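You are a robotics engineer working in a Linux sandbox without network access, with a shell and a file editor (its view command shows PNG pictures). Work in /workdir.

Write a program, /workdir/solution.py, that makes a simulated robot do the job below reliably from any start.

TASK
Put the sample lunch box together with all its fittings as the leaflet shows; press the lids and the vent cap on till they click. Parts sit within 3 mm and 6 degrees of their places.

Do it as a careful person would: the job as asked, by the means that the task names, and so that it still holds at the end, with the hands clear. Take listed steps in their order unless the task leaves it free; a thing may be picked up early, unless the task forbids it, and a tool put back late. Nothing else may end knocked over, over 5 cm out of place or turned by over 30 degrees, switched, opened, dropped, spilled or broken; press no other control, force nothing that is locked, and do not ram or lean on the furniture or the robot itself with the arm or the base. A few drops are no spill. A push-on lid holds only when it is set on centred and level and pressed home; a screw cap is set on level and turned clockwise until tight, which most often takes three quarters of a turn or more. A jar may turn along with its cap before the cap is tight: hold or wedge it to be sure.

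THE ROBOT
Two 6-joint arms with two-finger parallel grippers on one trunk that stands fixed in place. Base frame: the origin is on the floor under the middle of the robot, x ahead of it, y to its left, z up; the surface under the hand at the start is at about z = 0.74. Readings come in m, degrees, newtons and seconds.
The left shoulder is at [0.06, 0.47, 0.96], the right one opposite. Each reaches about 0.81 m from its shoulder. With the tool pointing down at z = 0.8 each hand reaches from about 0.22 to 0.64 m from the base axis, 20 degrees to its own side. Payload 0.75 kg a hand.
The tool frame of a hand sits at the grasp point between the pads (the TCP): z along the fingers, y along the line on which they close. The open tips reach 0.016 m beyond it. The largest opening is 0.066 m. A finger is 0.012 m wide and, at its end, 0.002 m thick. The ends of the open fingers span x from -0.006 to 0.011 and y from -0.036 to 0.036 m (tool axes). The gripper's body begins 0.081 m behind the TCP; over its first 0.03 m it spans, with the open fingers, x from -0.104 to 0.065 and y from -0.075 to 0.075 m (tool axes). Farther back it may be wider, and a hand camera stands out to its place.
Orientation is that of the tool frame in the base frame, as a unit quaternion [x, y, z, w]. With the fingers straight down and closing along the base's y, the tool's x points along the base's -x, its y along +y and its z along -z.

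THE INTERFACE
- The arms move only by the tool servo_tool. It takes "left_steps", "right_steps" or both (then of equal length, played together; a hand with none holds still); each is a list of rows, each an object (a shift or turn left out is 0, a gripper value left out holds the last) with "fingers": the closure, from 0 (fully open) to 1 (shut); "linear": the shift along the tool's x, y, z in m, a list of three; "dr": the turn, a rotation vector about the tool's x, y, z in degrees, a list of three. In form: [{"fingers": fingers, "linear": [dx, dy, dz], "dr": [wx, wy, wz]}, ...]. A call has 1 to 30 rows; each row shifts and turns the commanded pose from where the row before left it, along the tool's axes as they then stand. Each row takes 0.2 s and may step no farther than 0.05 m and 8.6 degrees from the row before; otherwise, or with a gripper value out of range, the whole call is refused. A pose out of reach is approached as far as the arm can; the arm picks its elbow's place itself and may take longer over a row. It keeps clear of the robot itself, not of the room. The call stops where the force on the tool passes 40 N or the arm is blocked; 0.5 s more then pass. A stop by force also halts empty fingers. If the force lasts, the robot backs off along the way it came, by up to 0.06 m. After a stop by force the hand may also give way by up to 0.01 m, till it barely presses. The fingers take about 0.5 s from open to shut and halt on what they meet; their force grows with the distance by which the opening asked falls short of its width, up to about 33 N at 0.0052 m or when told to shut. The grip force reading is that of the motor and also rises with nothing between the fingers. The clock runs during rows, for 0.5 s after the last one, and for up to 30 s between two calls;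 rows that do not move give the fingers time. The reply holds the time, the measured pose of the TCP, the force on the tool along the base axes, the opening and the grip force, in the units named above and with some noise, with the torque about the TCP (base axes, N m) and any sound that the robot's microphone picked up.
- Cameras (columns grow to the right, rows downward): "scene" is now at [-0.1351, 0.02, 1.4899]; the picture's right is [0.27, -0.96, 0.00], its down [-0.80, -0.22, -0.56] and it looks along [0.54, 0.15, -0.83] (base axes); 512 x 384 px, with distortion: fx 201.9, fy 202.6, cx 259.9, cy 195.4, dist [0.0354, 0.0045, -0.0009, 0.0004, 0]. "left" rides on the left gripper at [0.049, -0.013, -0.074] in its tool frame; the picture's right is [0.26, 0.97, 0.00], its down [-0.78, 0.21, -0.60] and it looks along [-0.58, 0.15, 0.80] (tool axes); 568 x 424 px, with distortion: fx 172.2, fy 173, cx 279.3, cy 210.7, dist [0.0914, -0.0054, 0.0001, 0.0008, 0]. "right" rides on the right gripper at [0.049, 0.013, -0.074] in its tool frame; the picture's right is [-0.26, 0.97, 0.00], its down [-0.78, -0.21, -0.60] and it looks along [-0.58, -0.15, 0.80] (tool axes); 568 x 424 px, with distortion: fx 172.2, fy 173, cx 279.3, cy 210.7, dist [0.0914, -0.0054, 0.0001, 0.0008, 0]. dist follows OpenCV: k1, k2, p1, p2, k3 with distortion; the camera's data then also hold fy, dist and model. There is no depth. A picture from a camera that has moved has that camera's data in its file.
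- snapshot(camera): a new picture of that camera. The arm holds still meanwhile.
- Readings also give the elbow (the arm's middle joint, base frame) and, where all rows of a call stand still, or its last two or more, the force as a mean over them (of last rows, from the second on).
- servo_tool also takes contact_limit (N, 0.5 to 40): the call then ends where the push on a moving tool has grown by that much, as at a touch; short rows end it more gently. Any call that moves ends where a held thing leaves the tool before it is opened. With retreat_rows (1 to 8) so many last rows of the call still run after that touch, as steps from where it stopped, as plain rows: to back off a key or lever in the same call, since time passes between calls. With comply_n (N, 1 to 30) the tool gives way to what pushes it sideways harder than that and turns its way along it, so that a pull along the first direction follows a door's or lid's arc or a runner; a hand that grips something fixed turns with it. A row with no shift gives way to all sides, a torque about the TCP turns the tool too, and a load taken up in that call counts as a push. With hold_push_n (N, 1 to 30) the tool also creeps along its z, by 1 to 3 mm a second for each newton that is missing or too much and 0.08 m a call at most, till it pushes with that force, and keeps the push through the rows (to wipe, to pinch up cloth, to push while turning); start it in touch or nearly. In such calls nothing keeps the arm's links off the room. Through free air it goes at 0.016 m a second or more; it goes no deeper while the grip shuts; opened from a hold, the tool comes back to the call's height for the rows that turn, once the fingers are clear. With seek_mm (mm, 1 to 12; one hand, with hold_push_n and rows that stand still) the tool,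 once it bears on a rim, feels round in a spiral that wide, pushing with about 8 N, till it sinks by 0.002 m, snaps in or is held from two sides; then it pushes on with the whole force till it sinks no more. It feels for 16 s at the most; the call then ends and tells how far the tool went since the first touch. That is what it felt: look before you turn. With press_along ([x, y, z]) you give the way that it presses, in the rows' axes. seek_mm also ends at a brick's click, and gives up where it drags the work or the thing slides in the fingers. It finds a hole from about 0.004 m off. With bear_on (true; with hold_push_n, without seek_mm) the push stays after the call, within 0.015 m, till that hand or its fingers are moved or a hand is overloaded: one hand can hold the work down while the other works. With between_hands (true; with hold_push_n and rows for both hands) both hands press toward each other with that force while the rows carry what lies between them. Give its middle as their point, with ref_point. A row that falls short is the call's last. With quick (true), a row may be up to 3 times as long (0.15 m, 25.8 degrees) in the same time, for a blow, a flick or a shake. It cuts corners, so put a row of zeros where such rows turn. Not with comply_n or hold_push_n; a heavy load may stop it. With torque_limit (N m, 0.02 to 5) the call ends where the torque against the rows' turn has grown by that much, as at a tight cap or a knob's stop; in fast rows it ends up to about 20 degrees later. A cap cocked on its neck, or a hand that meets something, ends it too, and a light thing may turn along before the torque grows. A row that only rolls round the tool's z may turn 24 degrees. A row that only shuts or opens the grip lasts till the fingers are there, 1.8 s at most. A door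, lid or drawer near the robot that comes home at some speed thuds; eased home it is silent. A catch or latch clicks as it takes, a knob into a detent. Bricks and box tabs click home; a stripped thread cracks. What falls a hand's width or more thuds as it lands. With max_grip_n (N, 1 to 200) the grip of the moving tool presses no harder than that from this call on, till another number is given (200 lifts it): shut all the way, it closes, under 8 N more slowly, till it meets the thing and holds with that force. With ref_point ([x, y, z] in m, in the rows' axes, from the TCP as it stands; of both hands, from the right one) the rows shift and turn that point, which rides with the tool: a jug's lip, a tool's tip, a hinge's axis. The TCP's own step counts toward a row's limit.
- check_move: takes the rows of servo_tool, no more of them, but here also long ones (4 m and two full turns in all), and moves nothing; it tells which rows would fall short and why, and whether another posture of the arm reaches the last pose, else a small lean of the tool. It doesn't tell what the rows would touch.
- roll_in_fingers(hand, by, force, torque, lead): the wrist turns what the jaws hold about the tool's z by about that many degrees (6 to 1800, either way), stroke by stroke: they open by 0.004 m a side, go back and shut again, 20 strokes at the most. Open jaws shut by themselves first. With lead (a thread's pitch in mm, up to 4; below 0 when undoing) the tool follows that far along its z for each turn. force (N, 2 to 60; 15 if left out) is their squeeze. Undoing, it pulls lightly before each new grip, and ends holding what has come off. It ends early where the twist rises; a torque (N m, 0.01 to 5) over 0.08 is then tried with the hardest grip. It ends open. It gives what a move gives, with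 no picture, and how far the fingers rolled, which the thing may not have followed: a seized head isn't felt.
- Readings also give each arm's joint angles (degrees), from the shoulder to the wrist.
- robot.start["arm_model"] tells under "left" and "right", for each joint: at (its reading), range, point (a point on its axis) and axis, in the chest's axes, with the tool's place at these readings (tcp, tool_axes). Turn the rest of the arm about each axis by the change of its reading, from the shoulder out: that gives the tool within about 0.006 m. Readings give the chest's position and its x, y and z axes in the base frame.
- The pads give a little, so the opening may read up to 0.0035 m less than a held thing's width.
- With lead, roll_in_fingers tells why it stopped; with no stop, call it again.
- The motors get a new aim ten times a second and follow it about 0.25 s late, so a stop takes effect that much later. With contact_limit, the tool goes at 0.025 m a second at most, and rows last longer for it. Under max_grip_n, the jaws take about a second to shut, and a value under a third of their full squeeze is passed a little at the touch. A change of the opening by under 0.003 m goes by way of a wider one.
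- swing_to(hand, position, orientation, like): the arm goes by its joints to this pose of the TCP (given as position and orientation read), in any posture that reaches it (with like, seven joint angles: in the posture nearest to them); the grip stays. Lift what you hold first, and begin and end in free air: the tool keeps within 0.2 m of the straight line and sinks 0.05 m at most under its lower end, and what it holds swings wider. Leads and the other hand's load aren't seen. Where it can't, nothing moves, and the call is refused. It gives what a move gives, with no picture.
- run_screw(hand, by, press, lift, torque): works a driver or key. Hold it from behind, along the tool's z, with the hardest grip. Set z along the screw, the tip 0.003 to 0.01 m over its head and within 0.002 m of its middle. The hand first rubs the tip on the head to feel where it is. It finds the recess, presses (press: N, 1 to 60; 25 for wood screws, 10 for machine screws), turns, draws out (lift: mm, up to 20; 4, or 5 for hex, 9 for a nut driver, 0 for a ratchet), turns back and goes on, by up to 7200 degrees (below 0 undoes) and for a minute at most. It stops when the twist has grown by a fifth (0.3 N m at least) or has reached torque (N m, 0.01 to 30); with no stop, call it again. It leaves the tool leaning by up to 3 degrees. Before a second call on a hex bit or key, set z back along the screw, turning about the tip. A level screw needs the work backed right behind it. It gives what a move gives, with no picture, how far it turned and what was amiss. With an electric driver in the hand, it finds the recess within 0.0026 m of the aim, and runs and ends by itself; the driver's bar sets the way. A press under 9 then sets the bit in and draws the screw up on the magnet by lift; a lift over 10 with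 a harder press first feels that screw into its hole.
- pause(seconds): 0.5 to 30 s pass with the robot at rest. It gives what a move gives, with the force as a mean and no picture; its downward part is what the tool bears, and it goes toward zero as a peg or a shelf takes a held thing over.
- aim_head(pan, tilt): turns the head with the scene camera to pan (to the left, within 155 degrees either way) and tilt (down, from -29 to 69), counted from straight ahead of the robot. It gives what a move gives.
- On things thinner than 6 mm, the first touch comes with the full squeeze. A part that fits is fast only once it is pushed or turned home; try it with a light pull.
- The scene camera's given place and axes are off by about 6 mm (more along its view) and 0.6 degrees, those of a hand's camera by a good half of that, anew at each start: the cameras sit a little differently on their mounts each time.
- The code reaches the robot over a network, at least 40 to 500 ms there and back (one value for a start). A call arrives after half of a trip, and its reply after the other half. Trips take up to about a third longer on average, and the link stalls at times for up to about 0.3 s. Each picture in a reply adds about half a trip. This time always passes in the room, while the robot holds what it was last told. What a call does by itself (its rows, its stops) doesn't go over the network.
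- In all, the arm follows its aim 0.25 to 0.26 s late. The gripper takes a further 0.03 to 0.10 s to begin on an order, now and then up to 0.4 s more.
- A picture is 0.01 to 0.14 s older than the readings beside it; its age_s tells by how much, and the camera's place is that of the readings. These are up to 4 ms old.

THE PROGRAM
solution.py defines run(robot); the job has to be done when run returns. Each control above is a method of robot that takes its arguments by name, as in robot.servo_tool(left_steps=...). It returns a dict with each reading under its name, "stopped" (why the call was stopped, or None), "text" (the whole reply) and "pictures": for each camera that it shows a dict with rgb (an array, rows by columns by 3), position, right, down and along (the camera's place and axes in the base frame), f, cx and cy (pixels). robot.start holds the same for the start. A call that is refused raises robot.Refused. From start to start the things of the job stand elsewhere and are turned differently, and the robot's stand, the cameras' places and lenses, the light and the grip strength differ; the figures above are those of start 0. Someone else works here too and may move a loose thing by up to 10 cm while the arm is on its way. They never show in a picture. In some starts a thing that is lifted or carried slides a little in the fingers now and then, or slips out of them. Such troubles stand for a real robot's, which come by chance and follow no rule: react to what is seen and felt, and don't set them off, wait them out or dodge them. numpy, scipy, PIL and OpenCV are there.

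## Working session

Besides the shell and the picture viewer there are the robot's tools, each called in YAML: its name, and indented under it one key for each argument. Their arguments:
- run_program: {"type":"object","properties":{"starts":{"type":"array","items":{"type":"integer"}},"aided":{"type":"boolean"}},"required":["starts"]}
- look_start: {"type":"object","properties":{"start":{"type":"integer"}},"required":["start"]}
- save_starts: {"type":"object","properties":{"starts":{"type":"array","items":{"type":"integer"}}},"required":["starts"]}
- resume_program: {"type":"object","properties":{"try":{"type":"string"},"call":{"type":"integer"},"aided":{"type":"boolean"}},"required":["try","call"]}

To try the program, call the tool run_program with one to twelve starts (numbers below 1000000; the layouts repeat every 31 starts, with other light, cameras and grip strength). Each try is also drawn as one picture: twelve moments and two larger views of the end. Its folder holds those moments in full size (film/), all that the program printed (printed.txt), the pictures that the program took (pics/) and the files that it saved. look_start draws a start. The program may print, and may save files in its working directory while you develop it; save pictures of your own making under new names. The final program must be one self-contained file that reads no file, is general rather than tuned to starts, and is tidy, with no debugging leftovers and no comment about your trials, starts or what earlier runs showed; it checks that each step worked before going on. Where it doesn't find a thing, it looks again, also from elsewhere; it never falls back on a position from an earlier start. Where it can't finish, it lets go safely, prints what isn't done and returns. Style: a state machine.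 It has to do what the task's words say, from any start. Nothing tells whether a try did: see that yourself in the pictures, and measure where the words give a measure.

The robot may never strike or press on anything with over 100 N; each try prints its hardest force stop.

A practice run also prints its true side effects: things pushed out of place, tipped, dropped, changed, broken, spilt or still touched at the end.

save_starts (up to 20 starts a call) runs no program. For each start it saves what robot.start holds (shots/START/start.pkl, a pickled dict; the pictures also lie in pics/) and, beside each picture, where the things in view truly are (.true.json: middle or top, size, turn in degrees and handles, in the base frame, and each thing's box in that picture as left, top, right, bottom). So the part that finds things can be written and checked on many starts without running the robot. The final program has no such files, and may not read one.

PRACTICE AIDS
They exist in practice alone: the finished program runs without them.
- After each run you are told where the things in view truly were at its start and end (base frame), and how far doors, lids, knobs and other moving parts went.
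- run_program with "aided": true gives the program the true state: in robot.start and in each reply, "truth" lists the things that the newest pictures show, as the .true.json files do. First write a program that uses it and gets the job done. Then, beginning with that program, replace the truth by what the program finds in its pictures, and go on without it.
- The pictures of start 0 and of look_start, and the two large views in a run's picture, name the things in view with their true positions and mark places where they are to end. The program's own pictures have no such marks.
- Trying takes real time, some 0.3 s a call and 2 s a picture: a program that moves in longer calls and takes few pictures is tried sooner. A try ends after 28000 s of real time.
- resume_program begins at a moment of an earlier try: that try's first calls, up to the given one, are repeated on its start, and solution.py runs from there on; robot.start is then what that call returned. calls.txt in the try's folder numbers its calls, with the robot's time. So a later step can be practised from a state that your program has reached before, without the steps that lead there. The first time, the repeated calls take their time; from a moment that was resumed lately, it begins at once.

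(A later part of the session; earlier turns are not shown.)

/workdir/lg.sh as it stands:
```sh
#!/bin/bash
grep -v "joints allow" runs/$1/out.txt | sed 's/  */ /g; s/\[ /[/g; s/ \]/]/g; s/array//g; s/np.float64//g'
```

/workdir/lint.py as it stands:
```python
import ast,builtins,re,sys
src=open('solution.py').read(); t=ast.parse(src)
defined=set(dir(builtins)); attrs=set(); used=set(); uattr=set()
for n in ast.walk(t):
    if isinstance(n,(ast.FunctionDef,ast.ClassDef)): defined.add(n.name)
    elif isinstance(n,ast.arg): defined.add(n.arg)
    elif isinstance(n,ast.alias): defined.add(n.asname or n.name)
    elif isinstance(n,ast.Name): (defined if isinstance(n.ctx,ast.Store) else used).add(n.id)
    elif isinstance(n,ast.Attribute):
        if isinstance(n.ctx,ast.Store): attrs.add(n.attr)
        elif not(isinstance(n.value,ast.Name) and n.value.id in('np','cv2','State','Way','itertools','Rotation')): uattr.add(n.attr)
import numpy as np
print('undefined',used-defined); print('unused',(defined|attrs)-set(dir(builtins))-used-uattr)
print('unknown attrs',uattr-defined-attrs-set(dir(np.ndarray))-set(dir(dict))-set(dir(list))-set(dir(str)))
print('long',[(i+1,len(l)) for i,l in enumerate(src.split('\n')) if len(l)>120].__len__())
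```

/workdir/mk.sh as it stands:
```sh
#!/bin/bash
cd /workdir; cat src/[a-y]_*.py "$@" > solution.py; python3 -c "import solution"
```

```bash
cd /workdir && ./lg.sh 049_start221 | sed -n '166,210p;336,368p' | cut -c1-200
```

```text
602 CHOOSE
602 PLAN orange pot
602 REACH left 0 144 inf
602 REACH right 0 144 inf
602 REACH left 1 144 27.56
602 REACH right 1 144 inf
602 route DIRECT left 34.46 open 46 at [0. 0. 23.8] tilt 19.94
602 APPROACH
613 fit#61 orange pot 0.90 108 d [0.9 0. 0.3 -0. -0. -0.] err [-0.5 2.8 1.] tilt 0
613 PICK
615 line dz -52 miss [0.3 1.1 -0.7] w 65.9
615 fit#62 orange pot 0.93 110 d [-0.2 0. 0.4 -0. -0. -0.] err [-0.7 2.8 1.1] tilt 0
617 grip 46.00 -> 46.00 0.00
618 line dz -19 miss [0.5 -0.2 1.] w 46.0
620 grip 0.00 -> 34.40 23.00
622 line dz 70 miss [-0.3 0.3 -1.] w 34.4
622 fit#63 orange pot tight 0.63 71 d [-0.2 0.2 -0.1 -0. 0.2 -0.] err [-0.5 2.6 1.5] tilt 0
622 fit#63 orange pot loose 0.63 71 d [-0.2 0.2 -0.1 -0. 0.2 -0.] err [-0.5 2.6 1.5] tilt 0
622 BRING
622 REACH left 0 1 inf
622 REACH left 1 1 26.68
626 fit#64 orange pot tight 0.70 71 d [-0.4 -0. -0.2 -0.2 0.2 -0.] err [-1.8 2.7 0.7] tilt 1
626 fit#64 orange pot loose 0.71 72 d [-0.8 -0. 0.1 -0.1 0.6 -0.] err [-2.2 2.7 1.] tilt 1
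626 fit#64 box 0.89 384 d [-0. -0.5 0. 0.2 0.1 0.2] err [-2.2 3.2 0.6] tilt 0
633 line dz -52 miss [0. -0.8 -0.3] w 34.4
633 LOWER
634 line dz -1 miss [-0.5 0.3 -0.9] w 34.4
634 fit#65 orange pot tight 0.74 57 d [-0.4 -0. -0.2 -0.2 0.1 -0.] err [-2.3 2.9 1.5] tilt 1
634 fit#65 orange pot loose 0.76 57 d [-1. -0. 0.2 -0.1 0.8 -0.] err [-2.9 2.9 1.8] tilt 1
634 fit#65 box 0.69 310 d [-0.3 -0. 0.2 0.1 0. -0.1] err [-2.5 3.2 0.8] tilt 0
639 line dz -8 miss [-1.1 0.8 -0.6] w 34.4
641 line dz -8 miss [-0.4 -0.3 1.4] w 34.4
642 line dz -0 miss [0.6 -1.5 2.6] w 34.4
643 line dz -0 miss [-0.4 0.4 -0.1] w 34.4
644 line dz -0 miss [0.3 -0.8 -0.2] w 34.4
644 RELEASE
646 grip 40.00 -> 40.50 0.10
648 line dz 70 miss [-1.3 0.3 -1.4] w 40.5
648 CHECK
649 grip 66.00 -> 65.90 0.00
649 fit#66 box 0.89 436 d [-1.3 -2.6 0.1 0.2 0.1 0.8] err [-1.8 3.6 0.7] tilt 0
649 fit#66 orange pot 0.82 108 d [-0.6 0.7 0.1 0. -0. -0.] err [-1.2 3.1 0.9] tilt 0
649 RESULT orange pot True tries 1 [50.2 -29.6 18.] 78.00 0 [4. 32.]
649 CHOOSE
649 PLAN purple pot
799 REACH left 0 144 17.25
799 REACH right 0 144 inf
799 route DIRECT left 19.31 open 51 at [0. 0. 9.2] tilt 30.00
799 APPROACH
810 fit#87 purple pot lid 0.89 90 d [1.3 1.3 0.5 0. -0. 0.8] err [-1.7 1.3 0.4] tilt 0
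810 PICK
812 line dz -53 miss [-1.8 -0.2 -0.4] w 65.9
812 fit#88 purple pot lid 0.81 94 d [-0.5 -0.2 0.5 -0. -0.1 -0.] err [-2.1 1.1 0.4] tilt 0
813 grip 51.00 -> 50.90 0.10
815 line dz -17 miss [-1.7 1. -1.5] w 50.9
818 grip 0.00 -> 39.50 23.20
820 line dz 70 miss [-0.8 -0. 0.6] w 39.5
820 fit#89 purple pot lid tight 0.71 67 d [-0. -0.1 -0.2 -0.2 0. -0.] err [-1.5 1.9 0.3] tilt 0
820 fit#89 purple pot lid loose 0.72 68 d [0.3 -0.2 -0.4 -0.2 -0.3 -0.] err [-1.2 1.8 0.1] tilt 0
820 BRING
820 REACH left 0 1 15.17
824 fit#90 purple pot lid tight 0.70 67 d [-0.1 -0. -0.2 -0.1 -0.1 -0.] err [-2. 4.3 0.8] tilt 1
824 fit#90 purple pot lid loose 0.70 67 d [0.1 -0.2 -0.4 -0.3 -0.3 -0.] err [-1.8 4.1 0.6] tilt 1
824 fit#90 box 0.79 165 d [0. 0.8 -0.3 0.2 0.1 0.1] err [-1.5 3.7 0.3] tilt 0
830 line dz -51 miss [0.1 -0.1 -0.8] w 39.5
830 LOWER
831 line dz -0 miss [-0.9 1.2 -0.6] w 39.5
831 fit#91 purple pot lid tight 0.52 50 d [0.7 -0.6 0.3 0.8 1. 0.] err [-1.5 3.6 1.2] tilt 1
831 fit#91 purple pot lid loose 0.63 48 d [1.7 -1.5 -0.6 1. 1.3 -0.] err [-0.5 2.7 0.3] tilt 1
831 fit#91 box 0.78 125 d [-0.1 -0.3 -0.3 -0.1 -0. 0.1] err [-1.6 3.4 0.3] tilt 0
836 line dz -9 miss [0.6 0.7 -0.5] w 39.5
838 line dz -11 miss [2.4 -1.4 7.2] w 39.5
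838 LOWER
839 line dz 12 miss [-0.7 1.1 -3.4] w 39.5
839 fit#92 purple pot lid tight 0.17 50 d [-0.9 0.8 -1. 0.2 0.2 -0.] err [-2.9 5.4 -0.4] tilt 7
839 fit#92 purple pot lid loose 0.49 48 d [0.9 -0.7 0.1 5.9 6.7 -0.] err [-1.1 3.8 0.7] tilt 7
839 RECOVER !! the purple pot lid can't be set down as it is held
841 line dz 39 miss [-0.2 -0.1 1.1] w 39.5
```

```bash
cd /workdir && ./mk.sh && python3 lint.py && cp solution.py old/solution_050.py && rm -rf old/src_050 && cp -r src old/src_050 && diff old/solution_047.py solution.py; cat inside.py; cat ev.py; python3 inside.py 047_start215:486,62 047_start216:430,50 047_start217:479,4 047_start218:484,111 047_start219:481,-19 047_start220:426,54 047_start222:481,-30 047_start223:413,31 047_start224:473,88 047_start225:419,-9 047_start226:459,76
```

```text
undefined {'trouble'}
unused {'_', 'choose', 'check', 'press', 'approach', 'inspect', 'review', 'finish', 'release', 'recover', 'calibrate'}
unknown attrs {'snapshot', 'neighbors', 'support', 'as_matrix', 'equations', 'volume', 'svd', 'Refused', 'inv', 'as_quat', 'simplices', 'setter', '_replace', 'cholesky', 'query', 'permutation', 'multivariate_normal', 'solve', 'swing_to', 'integers', 'servo_tool', 'default_rng', 'normal', 'findall', 'as_rotvec'}
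long 0
1112a1113
> SLACKS = (0, 1, 2, 4, 6)
1153a1155,1160
>     @classmethod
>     def loosened(cls, *situation):
>         """The reach that gives up the least of the usual margins and still leaves a grasp, or None."""
>         reaches = (cls(*situation, slack) for slack in SLACKS)
>         return next((reach for reach in reaches if np.isfinite(reach.costs.min())), None)
> 
1162c1169
<     def __init__(self, arms, bench, thing):
---
>     def __init__(self, arms, bench, thing, slack=0.0):
1165c1172
<         self.puts = {arm: Reach(arm, self.room, thing.goal, thing.turns, held).costs for arm in arms}
---
>         self.puts = {arm: Reach(arm, self.room, thing.goal, thing.turns, held, slack).costs for arm in arms}
1839,1840c1846
<         reaches = (Reach(arm, self.bench.room(thing), place, turns, [grasp], slack) for slack in (0, 2, 4, 6))
<         reach = next((reach for reach in reaches if np.isfinite(reach.costs[0])), None)
---
>         reach = Reach.loosened(arm, self.bench.room(thing), place, turns, [grasp])
1895c1901,1903
<         put = Reach(taker, self.bench.room(), thing.goal, thing.turns, thing.grasps)
---
>         put = Reach.loosened(taker, self.bench.room(), thing.goal, thing.turns, thing.grasps)
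>         if put is None:
>             raise Trouble(f"the {taker.side} hand can't fit the {thing.name}")
2117,2118c2125,2127
<         self.route = Planner(self.arms, self.bench, self.part).best()
<         if np.isinf(self.route.cost):
---
>         routes = (Planner(self.arms, self.bench, self.part, slack).best() for slack in SLACKS[:-1])
>         self.route = next((route for route in routes if np.isfinite(route.cost)), NO_ROUTE)
>         if self.route is NO_ROUTE:
# inside.py run_start:x,y ... : the last picture in which the short divider shows well in the box
import sys,glob,json,cv2,numpy as np
ims=[]
for a in sys.argv[1:]:
    r,xy=a.split(':'); c=np.r_[np.array(xy.split(','),float)/1000,.775]; C=[]
    u,v=np.meshgrid(np.linspace(.125,-.125,340),np.linspace(.095,-.095,258)); P=c+np.stack([v,u,0*u],-1)
    for f in sorted(glob.glob(f'runs/{r}/pics/*t.json'),key=lambda f:int(f.split('/')[-1].split('_')[0])):
        j=json.load(open(f)); q=(P-j['position'])@np.array([j['right'],j['down'],j['along']]).T
        if q[...,2].min()<.01: continue
        x=q[...,:2]/q[...,2:]; r2=(x**2).sum(-1,keepdims=True); d=j.get('dist',[0,0]); x=x*(1+d[0]*r2+d[1]*r2**2)*j.get('f',j.get('fx'))+(j['cx'],j['cy'])
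        im=cv2.remap(cv2.imread(f[:-4]+'png'),x.astype(np.float32),None,cv2.INTER_CUBIC); h=cv2.cvtColor(im,cv2.COLOR_BGR2HSV)[80:180,40:180]
        n=((abs(h[...,0].astype(int)-24)<7)&(h[...,1]>110)&(h[...,2]>40)).sum()
        w=((h[...,1]<40)&(h[...,2]>130)).mean()
        if n>350 and w<.15: C.append((f,im))
    f,im=C[-1]; cv2.putText(im,r[-3:]+' '+f.split('/')[-1][:-5],(3,14),0,.5,(0,255,0)); ims.append(im)
while len(ims)%4: ims.append(ims[0]*0)
cv2.imwrite('v/a.png',np.vstack([np.hstack(ims[i:i+4]) for i in range(0,len(ims),4)]))
import sys,numpy as np
# start, box x y yaw, grooved x y, rest x y, spoon x y, fork x y, orange lid x y, purple lid x y
N=[(5.5,0),(0,0),(0,-13.6),(0,13.6),(51,-29),(51,29)]
for l in sys.stdin:
    v=list(map(float,l.split())); a=np.radians(v[3]); R=np.array([[np.cos(a),np.sin(a)],[-np.sin(a),np.cos(a)]])
    p=(np.reshape(v[4:],(-1,2))-v[1:3])@R.T; e=np.linalg.norm(p-N,axis=1); r=np.linalg.norm(p[2:4]-p[1]-N[2:4],axis=1)
    print(int(v[0]),e.round(1),'cutlery from rest',r.round(1))
```

View /workdir/v/a.png

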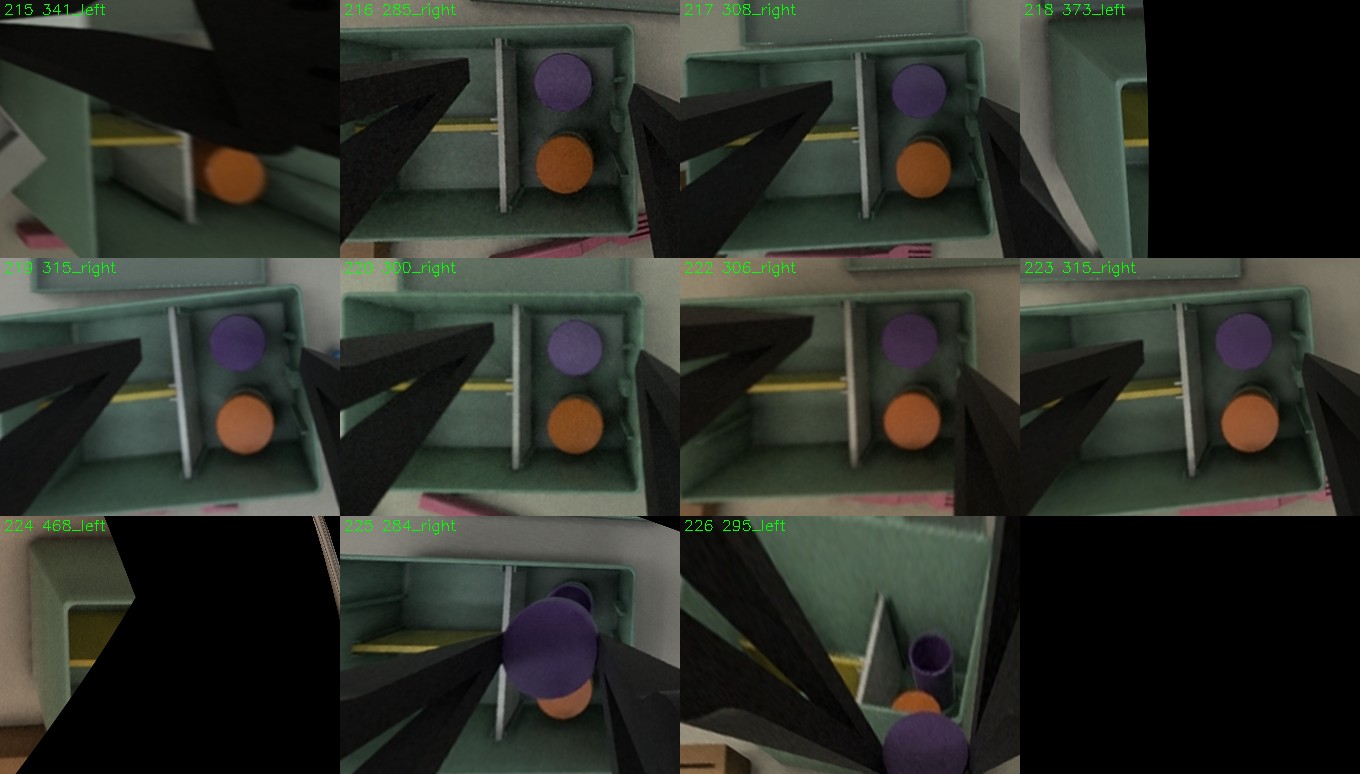

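run_program:
  starts: [252,227,228,229,230,231,232,233,234,235,236,237]

```text
start 252: the program ran to its end; ended at 1850 s after 695 calls; force stops 0; side effects: none; picture: runs/050_start252/film.png
truly, at the start (base frame, m): sample lunch box middle [0.521, 0.064, 0.771], turned -95.0 degrees; grooved divider middle [0.368, 0.283, 0.748], turned -89.0 degrees; short divider middle [0.434, 0.252, 0.762], turned -61.0 degrees; orange sauce pot middle [0.418, -0.079, 0.754], turned -70.0 degrees; purple sauce pot middle [0.348, -0.076, 0.754], turned -2.0 degrees; cutlery rest middle [0.637, 0.321, 0.744], turned -64.0 degrees; thick spoon middle [0.363, 0.071, 0.746], turned -81.0 degrees; thick fork middle [0.417, 0.038, 0.746], turned -93.0 degrees; orange pot lid middle [0.598, -0.124, 0.746], turned -133.0 degrees; purple pot lid middle [0.419, -0.193, 0.746], turned 80.0 degrees; lunch box lid middle [0.67, 0.06, 0.757], turned -90.0 degrees; vent cap middle [0.485, -0.086, 0.748], turned 18.0 degrees; divider holder middle [0.453, 0.263, 0.748], turned -61.0 degrees; two numeral middle [0.435, -0.267, 0.78], turned -90.0 degrees; seven numeral middle [0.435, -0.323, 0.78], turned -90.0 degrees; yuan sign middle [0.515, -0.267, 0.78], turned -90.0 degrees
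truly, at the end (base frame, m): sample lunch box middle [0.557, 0.053, 0.771], turned -93.0 degrees; grooved divider middle [0.557, 0.047, 0.761], turned -3.0 degrees; short divider middle [0.56, 0.096, 0.761], turned 87.0 degrees; orange sauce pot middle [0.525, 0.004, 0.758], turned -14.0 degrees; purple sauce pot middle [0.583, 0.001, 0.758], turned -25.0 degrees; cutlery rest middle [0.637, 0.321, 0.744], turned -64.0 degrees; thick spoon middle [0.363, 0.071, 0.746], turned -81.0 degrees; thick fork middle [0.417, 0.038, 0.746], turned -93.0 degrees; orange pot lid middle [0.389, -0.14, 0.746], turned -134.0 degrees; purple pot lid middle [0.419, -0.193, 0.746], turned 80.0 degrees; lunch box lid middle [0.691, 0.054, 0.757], turned -94.0 degrees; vent cap middle [0.485, -0.086, 0.748], turned 18.0 degrees; numeral rail middle [0.4, -0.51, 0.758], turned -90.0 degrees; seven numeral middle [0.435, -0.323, 0.78], turned -90.0 degrees; two numeral middle [0.435, -0.267, 0.78], turned -90.0 degrees; price stand base middle [0.525, -0.51, 0.751], turned -90.0 degrees
Setback: the hands can't meet at the grooved divider.
Setback: the short divider can't be set down as it is held.
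Setback: the short divider doesn't go into its place.
Not fitted: orange pot lid, purple pot lid, cutlery rest, spoon, fork, box lid, vent cap, as it took too many tries.

start 227: the program ran to its end; ended at 1509 s after 697 calls; force stops 0; side effects: none; picture: runs/050_start227/film.png
truly, at the start (base frame, m): sample lunch box middle [0.43, 0.01, 0.771], turned -90.0 degrees; grooved divider middle [0.36, 0.273, 0.744], turned 147.0 degrees; short divider middle [0.265, 0.202, 0.762], turned -90.0 degrees; orange sauce pot middle [0.327, -0.227, 0.754], turned 76.0 degrees; purple sauce pot middle [0.567, -0.146, 0.754], turned 19.0 degrees; cutlery rest middle [0.539, 0.248, 0.744], turned -78.0 degrees; thick spoon middle [0.249, -0.016, 0.746], turned -89.0 degrees; thick fork middle [0.315, -0.006, 0.746], turned -88.0 degrees; orange pot lid middle [0.32, -0.149, 0.746], turned 73.0 degrees; purple pot lid middle [0.574, -0.258, 0.746], turned -53.0 degrees; lunch box lid middle [0.57, 0.01, 0.757], turned -90.0 degrees; vent cap middle [0.437, -0.146, 0.748], turned -14.0 degrees; four numeral middle [0.495, -0.317, 0.78], turned -90.0 degrees; yuan sign middle [0.415, -0.317, 0.78], turned -90.0 degrees; nine numeral middle [0.415, -0.373, 0.78], turned -90.0 degrees; one numeral middle [0.495, -0.373, 0.781], turned -90.0 degrees
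truly, at the end (base frame, m): sample lunch box middle [0.429, 0.01, 0.771], turned -89.0 degrees; grooved divider middle [0.429, 0.004, 0.761], turned 1.0 degrees; orange sauce pot middle [0.401, -0.042, 0.758], turned 104.0 degrees; cutlery rest middle [0.43, 0.01, 0.783], turned -89.0 degrees; thick spoon middle [0.416, 0.009, 0.789], turned -89.0 degrees; thick fork middle [0.444, 0.009, 0.789], turned -89.0 degrees; orange pot lid middle [0.401, -0.042, 0.77], turned -106.0 degrees; purple pot lid middle [0.46, -0.04, 0.77], turned -43.0 degrees; lunch box lid middle [0.429, 0.01, 0.813], turned -89.0 degrees; vent cap middle [0.429, 0.01, 0.83], turned 43.0 degrees; seven numeral middle [0.335, -0.373, 0.78], turned -90.0 degrees; yellow pane middle [0.482, 0.555, 0.811], turned -90.0 degrees; nine numeral middle [0.415, -0.373, 0.78], turned -90.0 degrees; numeral rail middle [0.3, -0.56, 0.758], turned -90.0 degrees; two numeral middle [0.335, -0.317, 0.78], turned -90.0 degrees; yellow pane middle [0.523, 0.555, 0.811], turned -90.0 degrees
Setback: the hands can't meet at the grooved divider.
Setback: the hands can't meet at the grooved divider.
Setback: the hands can't meet at the grooved divider.
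Setback: the hands can't meet at the grooved divider.
Setback: the hands can't meet at the grooved divider.
The lunch box is put together.

start 228: the program ran to its end; ended at 969 s after 457 calls; force stops 0; side effects: none; picture: runs/050_start228/film.png
truly, at the start (base frame, m): sample lunch box middle [0.424, 0.125, 0.771], turned -93.0 degrees; grooved divider middle [0.376, 0.332, 0.762], turned 88.0 degrees; short divider middle [0.335, 0.333, 0.762], turned -92.0 degrees; orange sauce pot middle [0.414, -0.094, 0.754], turned -159.0 degrees; purple sauce pot middle [0.353, -0.022, 0.754], turned 41.0 degrees; cutlery rest middle [0.527, 0.333, 0.744], turned 146.0 degrees; thick spoon middle [0.257, 0.097, 0.746], turned -84.0 degrees; thick fork middle [0.323, 0.164, 0.746], turned -86.0 degrees; orange pot lid middle [0.484, -0.065, 0.746], turned -110.0 degrees; purple pot lid middle [0.555, -0.028, 0.746], turned -134.0 degrees; lunch box lid middle [0.574, 0.13, 0.757], turned -89.0 degrees; vent cap middle [0.484, -0.141, 0.748], turned 153.0 degrees; divider holder middle [0.357, 0.332, 0.748], turned -92.0 degrees; two numeral middle [0.335, -0.217, 0.78], turned -90.0 degrees; yuan sign middle [0.415, -0.217, 0.78], turned -90.0 degrees; seven numeral middle [0.335, -0.273, 0.78], turned -90.0 degrees
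truly, at the end (base frame, m): sample lunch box middle [0.426, 0.122, 0.771], turned -92.0 degrees; grooved divider middle [0.426, 0.117, 0.761], turned -2.0 degrees; orange sauce pot middle [0.396, 0.072, 0.758], turned 113.0 degrees; cutlery rest middle [0.426, 0.123, 0.783], turned -92.0 degrees; thick spoon middle [0.413, 0.124, 0.789], turned -92.0 degrees; thick fork middle [0.439, 0.122, 0.789], turned -92.0 degrees; orange pot lid middle [0.396, 0.072, 0.77], turned 150.0 degrees; purple pot lid middle [0.454, 0.071, 0.77], turned -72.0 degrees; lunch box lid middle [0.426, 0.122, 0.813], turned -92.0 degrees; vent cap middle [0.426, 0.122, 0.83], turned -90.0 degrees; numeral rail middle [0.3, -0.46, 0.758], turned -90.0 degrees; price stand base middle [0.425, -0.46, 0.751], turned -90.0 degrees; divider holder middle [0.355, 0.333, 0.748], turned -92.0 degrees; seven numeral middle [0.335, -0.273, 0.78], turned -90.0 degrees; yellow pane middle [0.482, 0.655, 0.811], turned -90.0 degrees; nine numeral middle [0.415, -0.273, 0.78], turned -90.0 degrees
Setback: the purple pot lid is not where it was.
The lunch box is put together.

start 229: the program ran to its end; ended at 1440 s after 710 calls; force stops 0; side effects: none; picture: runs/050_start229/film.png
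truly, at the start (base frame, m): sample lunch box middle [0.469, 0.001, 0.771], turned -93.0 degrees; grooved divider middle [0.555, 0.143, 0.744], turned 5.0 degrees; short divider middle [0.345, 0.214, 0.762], turned -75.0 degrees; orange sauce pot middle [0.541, -0.146, 0.754], turned 89.0 degrees; purple sauce pot middle [0.339, -0.211, 0.754], turned -165.0 degrees; cutlery rest middle [0.537, 0.292, 0.744], turned 58.0 degrees; thick spoon middle [0.306, 0.05, 0.746], turned -97.0 degrees; thick fork middle [0.363, 0.005, 0.746], turned -90.0 degrees; orange pot lid middle [0.63, -0.229, 0.746], turned 109.0 degrees; purple pot lid middle [0.321, -0.116, 0.746], turned -131.0 degrees; lunch box lid middle [0.62, 0.01, 0.757], turned -90.0 degrees; vent cap middle [0.465, -0.161, 0.748], turned -44.0 degrees; two numeral middle [0.385, -0.317, 0.78], turned -90.0 degrees; yuan sign middle [0.465, -0.317, 0.78], turned -90.0 degrees; seven numeral middle [0.385, -0.373, 0.78], turned -90.0 degrees; divider holder middle [0.367, 0.219, 0.748], turned -75.0 degrees
truly, at the end (base frame, m): sample lunch box middle [0.472, 0.012, 0.771], turned -93.0 degrees; grooved divider middle [0.472, 0.007, 0.761], turned -3.0 degrees; orange sauce pot middle [0.441, -0.037, 0.758], turned -88.0 degrees; cutlery rest middle [0.472, 0.012, 0.783], turned -93.0 degrees; thick spoon middle [0.458, 0.013, 0.789], turned -92.0 degrees; thick fork middle [0.486, 0.011, 0.789], turned -93.0 degrees; orange pot lid middle [0.441, -0.037, 0.77], turned -132.0 degrees; purple pot lid middle [0.498, -0.04, 0.77], turned -75.0 degrees; lunch box lid middle [0.472, 0.012, 0.813], turned -93.0 degrees; vent cap middle [0.472, 0.012, 0.83], turned 21.0 degrees; seven numeral middle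 [0.385, -0.373, 0.78], turned -90.0 degrees; numeral rail middle [0.35, -0.56, 0.758], turned -90.0 degrees; nine numeral middle [0.465, -0.373, 0.78], turned -90.0 degrees; two numeral middle [0.385, -0.317, 0.78], turned -90.0 degrees; yellow pane middle [0.532, 0.555, 0.811], turned -90.0 degrees; lantern roof middle [0.405, 0.61, 0.775], turned -90.0 degrees
Setback: the orange pot is not where it was.
Setback: the orange pot lid doesn't go into its place.
Setback: the orange pot lid doesn't go into its place.
The lunch box is put together.

start 230: the program ran to its end; ended at 1016 s after 493 calls; force stops 0; side effects: none; picture: runs/050_start230/film.png
truly, at the start (base frame, m): sample lunch box middle [0.48, 0.06, 0.771], turned -90.0 degrees; grooved divider middle [0.335, 0.291, 0.744], turned -92.0 degrees; short divider middle [0.388, 0.27, 0.762], turned -88.0 degrees; orange sauce pot middle [0.369, -0.143, 0.754], turned 136.0 degrees; purple sauce pot middle [0.677, -0.104, 0.754], turned 107.0 degrees; cutlery rest middle [0.619, 0.266, 0.744], turned 138.0 degrees; thick spoon middle [0.332, 0.04, 0.746], turned -90.0 degrees; thick fork middle [0.374, 0.069, 0.746], turned -87.0 degrees; orange pot lid middle [0.461, -0.153, 0.746], turned -52.0 degrees; purple pot lid middle [0.594, -0.094, 0.746], turned -21.0 degrees; lunch box lid middle [0.645, 0.063, 0.757], turned -90.0 degrees; vent cap middle [0.351, -0.068, 0.748], turned -171.0 degrees; two numeral middle [0.385, -0.267, 0.78], turned -90.0 degrees; yuan sign middle [0.465, -0.267, 0.78], turned -90.0 degrees; nine numeral middle [0.465, -0.323, 0.78], turned -90.0 degrees; seven numeral middle [0.385, -0.323, 0.78], turned -90.0 degrees
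truly, at the end (base frame, m): sample lunch box middle [0.475, 0.064, 0.771], turned -89.0 degrees; grooved divider middle [0.475, 0.058, 0.761], turned 1.0 degrees; orange sauce pot middle [0.447, 0.013, 0.758], turned 72.0 degrees; cutlery rest middle [0.474, 0.063, 0.783], turned 91.0 degrees; thick spoon middle [0.46, 0.063, 0.789], turned -89.0 degrees; thick fork middle [0.488, 0.064, 0.789], turned -89.0 degrees; orange pot lid middle [0.447, 0.013, 0.77], turned -51.0 degrees; purple pot lid middle [0.504, 0.013, 0.77], turned 130.0 degrees; lunch box lid middle [0.475, 0.064, 0.813], turned -89.0 degrees; vent cap middle [0.475, 0.064, 0.83], turned 169.0 degrees; numeral rail middle [0.35, -0.51, 0.758], turned -90.0 degrees; seven numeral middle [0.385, -0.323, 0.78], turned -90.0 degrees; price stand base middle [0.475, -0.51, 0.751], turned -90.0 degrees; yellow pane middle [0.531, 0.605, 0.811], turned -90.0 degrees; nine numeral middle [0.465, -0.323, 0.78], turned -90.0 degrees; two numeral middle [0.385, -0.267, 0.78], turned -90.0 degrees
The lunch box is put together.

start 231: the program ran to its end; ended at 1135 s after 469 calls; force stops 0; side effects: none; picture: runs/050_start231/film.png
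truly, at the start (base frame, m): sample lunch box middle [0.48, 0.01, 0.771], turned -90.0 degrees; grooved divider middle [0.64, 0.242, 0.744], turned -120.0 degrees; short divider middle [0.322, 0.192, 0.762], turned -97.0 degrees; orange sauce pot middle [0.49, -0.212, 0.754], turned 146.0 degrees; purple sauce pot middle [0.318, -0.219, 0.754], turned -18.0 degrees; cutlery rest middle [0.501, 0.28, 0.744], turned -65.0 degrees; thick spoon middle [0.316, 0.028, 0.746], turned -84.0 degrees; thick fork middle [0.374, 0.02, 0.746], turned -79.0 degrees; orange pot lid middle [0.569, -0.176, 0.746], turned -173.0 degrees; purple pot lid middle [0.402, -0.164, 0.746], turned -97.0 degrees; lunch box lid middle [0.62, 0.01, 0.757], turned -90.0 degrees; vent cap middle [0.409, -0.252, 0.748], turned 44.0 degrees; two numeral middle [0.385, -0.317, 0.78], turned -90.0 degrees; yuan sign middle [0.465, -0.317, 0.78], turned -90.0 degrees; seven numeral middle [0.385, -0.373, 0.78], turned -90.0 degrees; nine numeral middle [0.465, -0.373, 0.78], turned -90.0 degrees
truly, at the end (base frame, m): sample lunch box middle [0.479, 0.008, 0.771], turned -89.0 degrees; grooved divider middle [0.479, 0.003, 0.761], turned 2.0 degrees; orange sauce pot middle [0.451, -0.043, 0.758], turned 147.0 degrees; cutlery rest middle [0.479, 0.008, 0.783], turned -88.0 degrees; thick spoon middle [0.466, 0.007, 0.789], turned -88.0 degrees; thick fork middle [0.493, 0.007, 0.789], turned -89.0 degrees; orange pot lid middle [0.451, -0.043, 0.77], turned 158.0 degrees; purple pot lid middle [0.51, -0.041, 0.77], turned -16.0 degrees; lunch box lid middle [0.479, 0.008, 0.813], turned -89.0 degrees; vent cap middle [0.479, 0.008, 0.83], turned 165.0 degrees; seven numeral middle [0.385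, -0.373, 0.78], turned -90.0 degrees; numeral rail middle [0.35, -0.56, 0.758], turned -90.0 degrees; nine numeral middle [0.465, -0.373, 0.78], turned -90.0 degrees; two numeral middle [0.385, -0.317, 0.78], turned -90.0 degrees; yellow pane middle [0.532, 0.555, 0.811], turned -90.0 degrees; lantern roof middle [0.405, 0.61, 0.775], turned -90.0 degrees
The lunch box is put together.

start 232: the program ran to its end; ended at 860 s after 432 calls; force stops 0; side effects: none; picture: runs/050_start232/film.png
truly, at the start (base frame, m): sample lunch box middle [0.41, -0.006, 0.771], turned -88.0 degrees; grooved divider middle [0.401, 0.169, 0.744], turned 83.0 degrees; short divider middle [0.261, 0.187, 0.762], turned -89.0 degrees; orange sauce pot middle [0.296, -0.111, 0.754], turned -62.0 degrees; purple sauce pot middle [0.305, -0.199, 0.754], turned -138.0 degrees; cutlery rest middle [0.545, 0.162, 0.744], turned 2.0 degrees; thick spoon middle [0.445, -0.193, 0.746], turned -10.0 degrees; thick fork middle [0.459, 0.28, 0.746], turned 156.0 degrees; orange pot lid middle [0.292, -0.039, 0.746], turned 159.0 degrees; purple pot lid middle [0.561, -0.197, 0.746], turned -134.0 degrees; lunch box lid middle [0.583, 0.01, 0.757], turned -91.0 degrees; vent cap middle [0.232, -0.216, 0.748], turned 145.0 degrees; divider holder middle [0.283, 0.187, 0.748], turned -89.0 degrees; two numeral middle [0.335, -0.317, 0.78], turned -90.0 degrees; yuan sign middle [0.415, -0.317, 0.78], turned -90.0 degrees; seven numeral middle [0.335, -0.373, 0.78], turned -90.0 degrees
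truly, at the end (base frame, m): sample lunch box middle [0.41, -0.004, 0.771], turned -88.0 degrees; grooved divider middle [0.41, -0.009, 0.761], turned 2.0 degrees; orange sauce pot middle [0.382, -0.056, 0.758], turned -30.0 degrees; cutlery rest middle [0.41, -0.005, 0.783], turned -88.0 degrees; thick spoon middle [0.397, -0.004, 0.789], turned -88.0 degrees; thick fork middle [0.423, -0.004, 0.789], turned -89.0 degrees; orange pot lid middle [0.382, -0.056, 0.77], turned 160.0 degrees; purple pot lid middle [0.441, -0.054, 0.77], turned -163.0 degrees; lunch box lid middle [0.41, -0.004, 0.813], turned -88.0 degrees; vent cap middle [0.41, -0.004, 0.83], turned 66.0 degrees; seven numeral middle [0.335, -0.373, 0.78], turned -90.0 degrees; yellow pane middle [0.482, 0.555, 0.811], turned -90.0 degrees; nine numeral middle [0.415, -0.373, 0.78], turned -90.0 degrees; numeral rail middle [0.3, -0.56, 0.758], turned -90.0 degrees; two numeral middle [0.335, -0.317, 0.78], turned -90.0 degrees; yellow pane middle [0.523, 0.555, 0.811], turned -90.0 degrees
The lunch box is put together.

start 233: the program ran to its end; ended at 997 s after 478 calls; force stops 0; side effects: none; picture: runs/050_start233/film.png
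truly, at the start (base frame, m): sample lunch box middle [0.474, 0.018, 0.771], turned -95.0 degrees; grooved divider middle [0.518, 0.264, 0.744], turned -14.0 degrees; short divider middle [0.332, 0.223, 0.762], turned -88.0 degrees; orange sauce pot middle [0.367, -0.069, 0.754], turned -94.0 degrees; purple sauce pot middle [0.323, -0.246, 0.754], turned -90.0 degrees; cutlery rest middle [0.532, 0.186, 0.744], turned -2.0 degrees; thick spoon middle [0.299, 0.006, 0.746], turned -89.0 degrees; thick fork middle [0.369, 0.056, 0.746], turned -89.0 degrees; orange pot lid middle [0.616, -0.185, 0.746], turned 61.0 degrees; purple pot lid middle [0.438, -0.157, 0.746], turned -76.0 degrees; lunch box lid middle [0.64, 0.014, 0.757], turned 83.0 degrees; vent cap middle [0.35, -0.152, 0.748], turned -129.0 degrees; two numeral middle [0.385, -0.317, 0.78], turned -90.0 degrees; yuan sign middle [0.465, -0.317, 0.78], turned -90.0 degrees; divider holder middle [0.354, 0.223, 0.748], turned -88.0 degrees; seven numeral middle [0.385, -0.373, 0.78], turned -90.0 degrees
truly, at the end (base frame, m): sample lunch box middle [0.47, 0.011, 0.771], turned -95.0 degrees; grooved divider middle [0.47, 0.006, 0.761], turned -5.0 degrees; cutlery rest middle [0.47, 0.011, 0.783], turned -95.0 degrees; thick spoon middle [0.456, 0.011, 0.789], turned -95.0 degrees; thick fork middle [0.483, 0.009, 0.789], turned -95.0 degrees; orange pot lid middle [0.437, -0.037, 0.77], turned 16.0 degrees; purple pot lid middle [0.494, -0.042, 0.77], turned 149.0 degrees; lunch box lid middle [0.47, 0.011, 0.813], turned 85.0 degrees; vent cap middle [0.47, 0.011, 0.83], turned 166.0 degrees; seven numeral middle [0.385, -0.373, 0.78], turned -90.0 degrees; numeral rail middle [0.35, -0.56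, 0.758], turned -90.0 degrees; nine numeral middle [0.465, -0.373, 0.78], turned -90.0 degrees; two numeral middle [0.385, -0.317, 0.78], turned -90.0 degrees; yellow pane middle [0.532, 0.555, 0.811], turned -90.0 degrees; lantern roof middle [0.405, 0.61, 0.775], turned -90.0 degrees; yuan sign middle [0.465, -0.317, 0.78], turned -90.0 degrees
Setback: the left arm was halted (stopped in row 7 (left hand): the held thing left the tool; the commanded pose is now the measured one).
The lunch box is put together.

start 234: the program ran to its end; ended at 1472 s after 797 calls; force stops 0; side effects: none; picture: runs/050_start234/film.png
truly, at the start (base frame, m): sample lunch box middle [0.413, 0.103, 0.771], turned -88.0 degrees; grooved divider middle [0.226, 0.086, 0.744], turned -96.0 degrees; short divider middle [0.374, 0.293, 0.762], turned -90.0 degrees; orange sauce pot middle [0.301, 0.048, 0.754], turned -4.0 degrees; purple sauce pot middle [0.304, -0.073, 0.754], turned -57.0 degrees; cutlery rest middle [0.53, 0.324, 0.744], turned -95.0 degrees; thick spoon middle [0.294, 0.158, 0.746], turned -107.0 degrees; thick fork middle [0.559, -0.123, 0.746], turned -5.0 degrees; orange pot lid middle [0.597, -0.062, 0.746], turned 40.0 degrees; purple pot lid middle [0.384, -0.082, 0.746], turned -160.0 degrees; lunch box lid middle [0.57, 0.116, 0.757], turned -89.0 degrees; vent cap middle [0.504, -0.036, 0.748], turned -24.0 degrees; divider holder middle [0.396, 0.292, 0.748], turned -90.0 degrees; two numeral middle [0.335, -0.217, 0.78], turned -90.0 degrees; yuan sign middle [0.415, -0.217, 0.78], turned -90.0 degrees; seven numeral middle [0.335, -0.273, 0.78], turned -90.0 degrees
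truly, at the end (base frame, m): sample lunch box middle [0.414, 0.103, 0.771], turned -88.0 degrees; grooved divider middle [0.415, 0.097, 0.761], turned 2.0 degrees; orange sauce pot middle [0.387, 0.05, 0.758], turned 26.0 degrees; cutlery rest middle [0.415, 0.103, 0.783], turned 92.0 degrees; thick spoon middle [0.401, 0.103, 0.789], turned -89.0 degrees; thick fork middle [0.428, 0.104, 0.789], turned -88.0 degrees; orange pot lid middle [0.387, 0.05, 0.77], turned -133.0 degrees; purple pot lid middle [0.445, 0.053, 0.77], turned -137.0 degrees; lunch box lid middle [0.414, 0.103, 0.813], turned -88.0 degrees; vent cap middle [0.414, 0.103, 0.83], turned 18.0 degrees; numeral rail middle [0.3, -0.46, 0.758], turned -90.0 degrees; price stand base middle [0.425, -0.46, 0.751], turned -90.0 degrees; yellow pane middle [0.481, 0.655, 0.811], turned -90.0 degrees; seven numeral middle [0.335, -0.273, 0.78], turned -90.0 degrees; nine numeral middle [0.415, -0.273, 0.78], turned -90.0 degrees; divider holder middle [0.395, 0.293, 0.748], turned -90.0 degrees
Setback: the fingers don't get down to the spoon.
The lunch box is put together.

start 235: the program ran to its end; ended at 1057 s after 558 calls; force stops 0; side effects: none; picture: runs/050_start235/film.png
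truly, at the start (base frame, m): sample lunch box middle [0.53, 0.16, 0.771], turned -90.0 degrees; grooved divider middle [0.563, 0.454, 0.744], turned 35.0 degrees; short divider middle [0.361, 0.365, 0.762], turned -85.0 degrees; orange sauce pot middle [0.54, -0.074, 0.754], turned 45.0 degrees; purple sauce pot middle [0.452, -0.085, 0.754], turned -133.0 degrees; cutlery rest middle [0.569, 0.357, 0.744], turned -180.0 degrees; thick spoon middle [0.356, 0.175, 0.746], turned -98.0 degrees; thick fork middle [0.43, 0.176, 0.746], turned -90.0 degrees; orange pot lid middle [0.492, 0.017, 0.746], turned 64.0 degrees; purple pot lid middle [0.618, -0.06, 0.746], turned -66.0 degrees; lunch box lid middle [0.682, 0.205, 0.757], turned -91.0 degrees; vent cap middle [0.417, 0.025, 0.748], turned -2.0 degrees; two numeral middle [0.435, -0.167, 0.78], turned -90.0 degrees; seven numeral middle [0.435, -0.223, 0.78], turned -90.0 degrees; divider holder middle [0.383, 0.367, 0.748], turned -85.0 degrees; yuan sign middle [0.515, -0.167, 0.78], turned -90.0 degrees
truly, at the end (base frame, m): sample lunch box middle [0.529, 0.163, 0.771], turned -90.0 degrees; grooved divider middle [0.529, 0.158, 0.761], turned 0.0 degrees; orange sauce pot middle [0.499, 0.113, 0.758], turned -15.0 degrees; cutlery rest middle [0.53, 0.163, 0.783], turned 90.0 degrees; thick spoon middle [0.516, 0.164, 0.789], turned -90.0 degrees; thick fork middle [0.542, 0.162, 0.789], turned -90.0 degrees; orange pot lid middle [0.499, 0.113, 0.77], turned 132.0 degrees; purple pot lid middle [0.557, 0.112, 0.77], turned -47.0 degrees; lunch box lid middle [0.529, 0.163, 0.813], turned -90.0 degrees; vent cap middle [0.529, 0.163, 0.83], turned -13.0 degrees; numeral rail middle [0.4, -0.41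, 0.758], turned -90.0 degrees; divider holder middle [0.383, 0.367, 0.748], turned -85.0 degrees; price stand base middle [0.525, -0.41, 0.751], turned -90.0 degrees; seven numeral middle [0.435, -0.223, 0.78], turned -90.0 degrees; nine numeral middle [0.515, -0.223, 0.78], turned -90.0 degrees; two numeral middle [0.435, -0.167, 0.78], turned -90.0 degrees
Setback: the box is not where it was.
The lunch box is put together.

start 236: the program ran to its end; ended at 1034 s after 514 calls; force stops 0; side effects: none; picture: runs/050_start236/film.png
truly, at the start (base frame, m): sample lunch box middle [0.48, 0.16, 0.771], turned -90.0 degrees; grooved divider middle [0.393, 0.354, 0.762], turned 103.0 degrees; short divider middle [0.353, 0.344, 0.762], turned -77.0 degrees; orange sauce pot middle [0.456, 0.029, 0.754], turned 157.0 degrees; purple sauce pot middle [0.37, -0.042, 0.754], turned -15.0 degrees; cutlery rest middle [0.504, 0.38, 0.744], turned -109.0 degrees; thick spoon middle [0.334, 0.18, 0.746], turned -91.0 degrees; thick fork middle [0.387, 0.181, 0.746], turned -93.0 degrees; orange pot lid middle [0.62, -0.112, 0.746], turned -57.0 degrees; purple pot lid middle [0.544, -0.011, 0.746], turned -174.0 degrees; lunch box lid middle [0.62, 0.16, 0.757], turned -90.0 degrees; vent cap middle [0.32, 0.076, 0.748], turned -137.0 degrees; divider holder middle [0.374, 0.349, 0.748], turned -77.0 degrees; two numeral middle [0.385, -0.167, 0.78], turned -90.0 degrees; seven numeral middle [0.385, -0.223, 0.78], turned -90.0 degrees; yuan sign middle [0.465, -0.167, 0.78], turned -90.0 degrees
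truly, at the end (base frame, m): sample lunch box middle [0.473, 0.156, 0.771], turned -90.0 degrees; grooved divider middle [0.474, 0.151, 0.761], turned 0.0 degrees; cutlery rest middle [0.474, 0.155, 0.783], turned 90.0 degrees; thick spoon middle [0.461, 0.155, 0.789], turned -90.0 degrees; thick fork middle [0.487, 0.155, 0.789], turned -91.0 degrees; orange pot lid middle [0.444, 0.106, 0.77], turned -127.0 degrees; purple pot lid middle [0.502, 0.105, 0.77], turned -123.0 degrees; lunch box lid middle [0.473, 0.156, 0.813], turned -91.0 degrees; vent cap middle [0.473, 0.156, 0.83], turned 138.0 degrees; numeral rail middle [0.35, -0.41, 0.758], turned -90.0 degrees; divider holder middle [0.372, 0.35, 0.748], turned -77.0 degrees; price stand base middle [0.475, -0.41, 0.751], turned -90.0 degrees; seven numeral middle [0.385, -0.223, 0.78], turned -90.0 degrees; yellow pane middle [0.532, 0.705, 0.811], turned -90.0 degrees; nine numeral middle [0.465, -0.223, 0.78], turned -90.0 degrees; two numeral middle [0.385, -0.167, 0.78], turned -90.0 degrees
The lunch box is put together.

start 237: the program ran to its end; ended at 1171 s after 521 calls; force stops 0; side effects: none; picture: runs/050_start237/film.png
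truly, at the start (base frame, m): sample lunch box middle [0.468, 0.041, 0.771], turned -87.0 degrees; grooved divider middle [0.449, 0.29, 0.744], turned 116.0 degrees; short divider middle [0.313, 0.263, 0.762], turned -87.0 degrees; orange sauce pot middle [0.671, -0.188, 0.754], turned 66.0 degrees; purple sauce pot middle [0.421, -0.19, 0.754], turned 48.0 degrees; cutlery rest middle [0.596, 0.284, 0.744], turned -37.0 degrees; thick spoon middle [0.301, 0.019, 0.746], turned -114.0 degrees; thick fork middle [0.373, 0.06, 0.746], turned -90.0 degrees; orange pot lid middle [0.456, -0.11, 0.746], turned 57.0 degrees; purple pot lid middle [0.31, -0.199, 0.746], turned 23.0 degrees; lunch box lid middle [0.631, 0.082, 0.757], turned -95.0 degrees; vent cap middle [0.621, -0.128, 0.748], turned -31.0 degrees; two numeral middle [0.385, -0.267, 0.78], turned -90.0 degrees; yuan sign middle [0.465, -0.267, 0.78], turned -90.0 degrees; seven numeral middle [0.385, -0.323, 0.78], turned -90.0 degrees; nine numeral middle [0.465, -0.323, 0.78], turned -90.0 degrees
truly, at the end (base frame, m): sample lunch box middle [0.468, 0.043, 0.771], turned -87.0 degrees; grooved divider middle [0.468, 0.037, 0.761], turned 3.0 degrees; orange sauce pot middle [0.442, -0.009, 0.758], turned -30.0 degrees; cutlery rest middle [0.468, 0.044, 0.783], turned -87.0 degrees; thick spoon middle [0.455, 0.043, 0.789], turned -87.0 degrees; thick fork middle [0.481, 0.044, 0.789], turned -87.0 degrees; orange pot lid middle [0.442, -0.009, 0.77], turned 21.0 degrees; purple pot lid middle [0.499, -0.007, 0.77], turned 155.0 degrees; lunch box lid middle [0.468, 0.043, 0.813], turned -87.0 degrees; vent cap middle [0.468, 0.043, 0.83], turned 2.0 degrees; numeral rail middle [0.35, -0.51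, 0.758], turned -90.0 degrees; seven numeral middle [0.385, -0.323, 0.78], turned -90.0 degrees; price stand base middle [0.475, -0.51, 0.751], turned -90.0 degrees; nine numeral middle [0.465, -0.323, 0.78], turned -90.0 degrees; yellow pane middle [0.531, 0.605, 0.811], turned -90.0 degrees; two numeral middle [0.385, -0.267, 0.78], turned -90.0 degrees
The lunch box is put together.
```

```bash
cd /workdir; python3 ev.py <<'E'
227 429 10 -89 429 4 430 10 416 9 444 9 401 -42 460 -40
228 426 122 -92 426 117 426 123 413 124 439 122 396 72 454 71
229 472 12 -93 472 7 472 12 458 13 486 11 441 -37 498 -40
230 475 64 -89 475 58 474 63 460 63 488 64 447 13 504 13
231 479 8 -89 479 3 479 8 466 7 493 7 451 -43 510 -41
232 410 -4 -88 410 -9 410 -5 397 -4 423 -4 382 -56 441 -54
233 470 11 -95 470 6 470 11 456 11 483 9 437 -37 494 -42
234 414 103 -88 415 97 415 103 401 103 428 104 387 50 445 53
235 529 163 -90 529 158 530 163 516 164 542 162 499 113 557 112
236 473 156 -90 474 151 474 155 461 155 487 155 444 106 502 105
237 468 43 -87 468 37 468 44 455 43 481 44 442 -9 499 -7
E
python3 inside.py 050_start227:429,10 050_start228:426,122 050_start229:472,12 050_start230:475,64 050_start231:479,8 050_start232:410,-4 050_start233:470,11 050_start234:414,103 050_start235:529,163 050_start236:473,156 050_start237:468,43 050_start252:557,53; ls runs/050_start252; wc -l runs/050_start252/calls.txt; head -5 runs/050_start252/calls.txt; cat pm.py
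```

```text
227 [0.5 1.  1.  1.9 0.5 1.2] cutlery from rest [0.9 1.3]
228 [0.5 1.  1.6 0.8 0.8 1.3] cutlery from rest [0.8 0.8]
229 [0.6 0.  0.5 0.5 0.8 0.5] cutlery from rest [0.5 0.5]
230 [0.5 1.4 1.6 0.6 0.5 1. ] cutlery from rest [0.5 0.9]
231 [0.5 0.  1.  1.3 0.5 1.9] cutlery from rest [1.  1.3]
232 [0.5 1.  0.8 0.8 0.8 0.2] cutlery from rest [1.6 0.8]
233 [0.7 0.  1.3 1.  0.4 0.6] cutlery from rest [1.3 1. ]
234 [1.  1.  0.8 0.7 1.  0.2] cutlery from rest [0.6 0.8]
235 [0.5 1.  1.2 1.2 1.4 1. ] cutlery from rest [1.1 1.9]
236 [1.1 1.4 1.9 1.1 1.  0. ] cutlery from rest [0.6 0.6]
237 [0.6 1.  0.9 0.6 0.5 0.9] cutlery from rest [0.6 0.9]
calls.txt
film
film.png
pics
printed.txt
solution.py
695 runs/050_start252/calls.txt
1 3.0 s swing_to
2 5.0 s swing_to
3 8.5 s servo_tool
4 9.3 s servo_tool
5 9.6 s snapshot
# pm.py run cols scale names...
import cv2,numpy as np,sys,glob
r,c,s=sys.argv[1],int(sys.argv[2]),float(sys.argv[3]); ims=[]
for n in sys.argv[4:]:
    f=glob.glob(f'runs/{r}/pics/{int(n):03d}_*.png')[0]; im=cv2.resize(cv2.imread(f)[::-1,::-1].copy(),None,fx=s,fy=s,interpolation=cv2.INTER_AREA)
    cv2.putText(im,f.split('/')[-1][:-4],(5,20),0,0.6,(0,255,255),2); ims.append(im)
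while len(ims)%c: ims.append(ims[0]*0)
cv2.imwrite('v/a.png',np.vstack([np.hstack(ims[i:i+c]) for i in range(0,len(ims),c)]))
```

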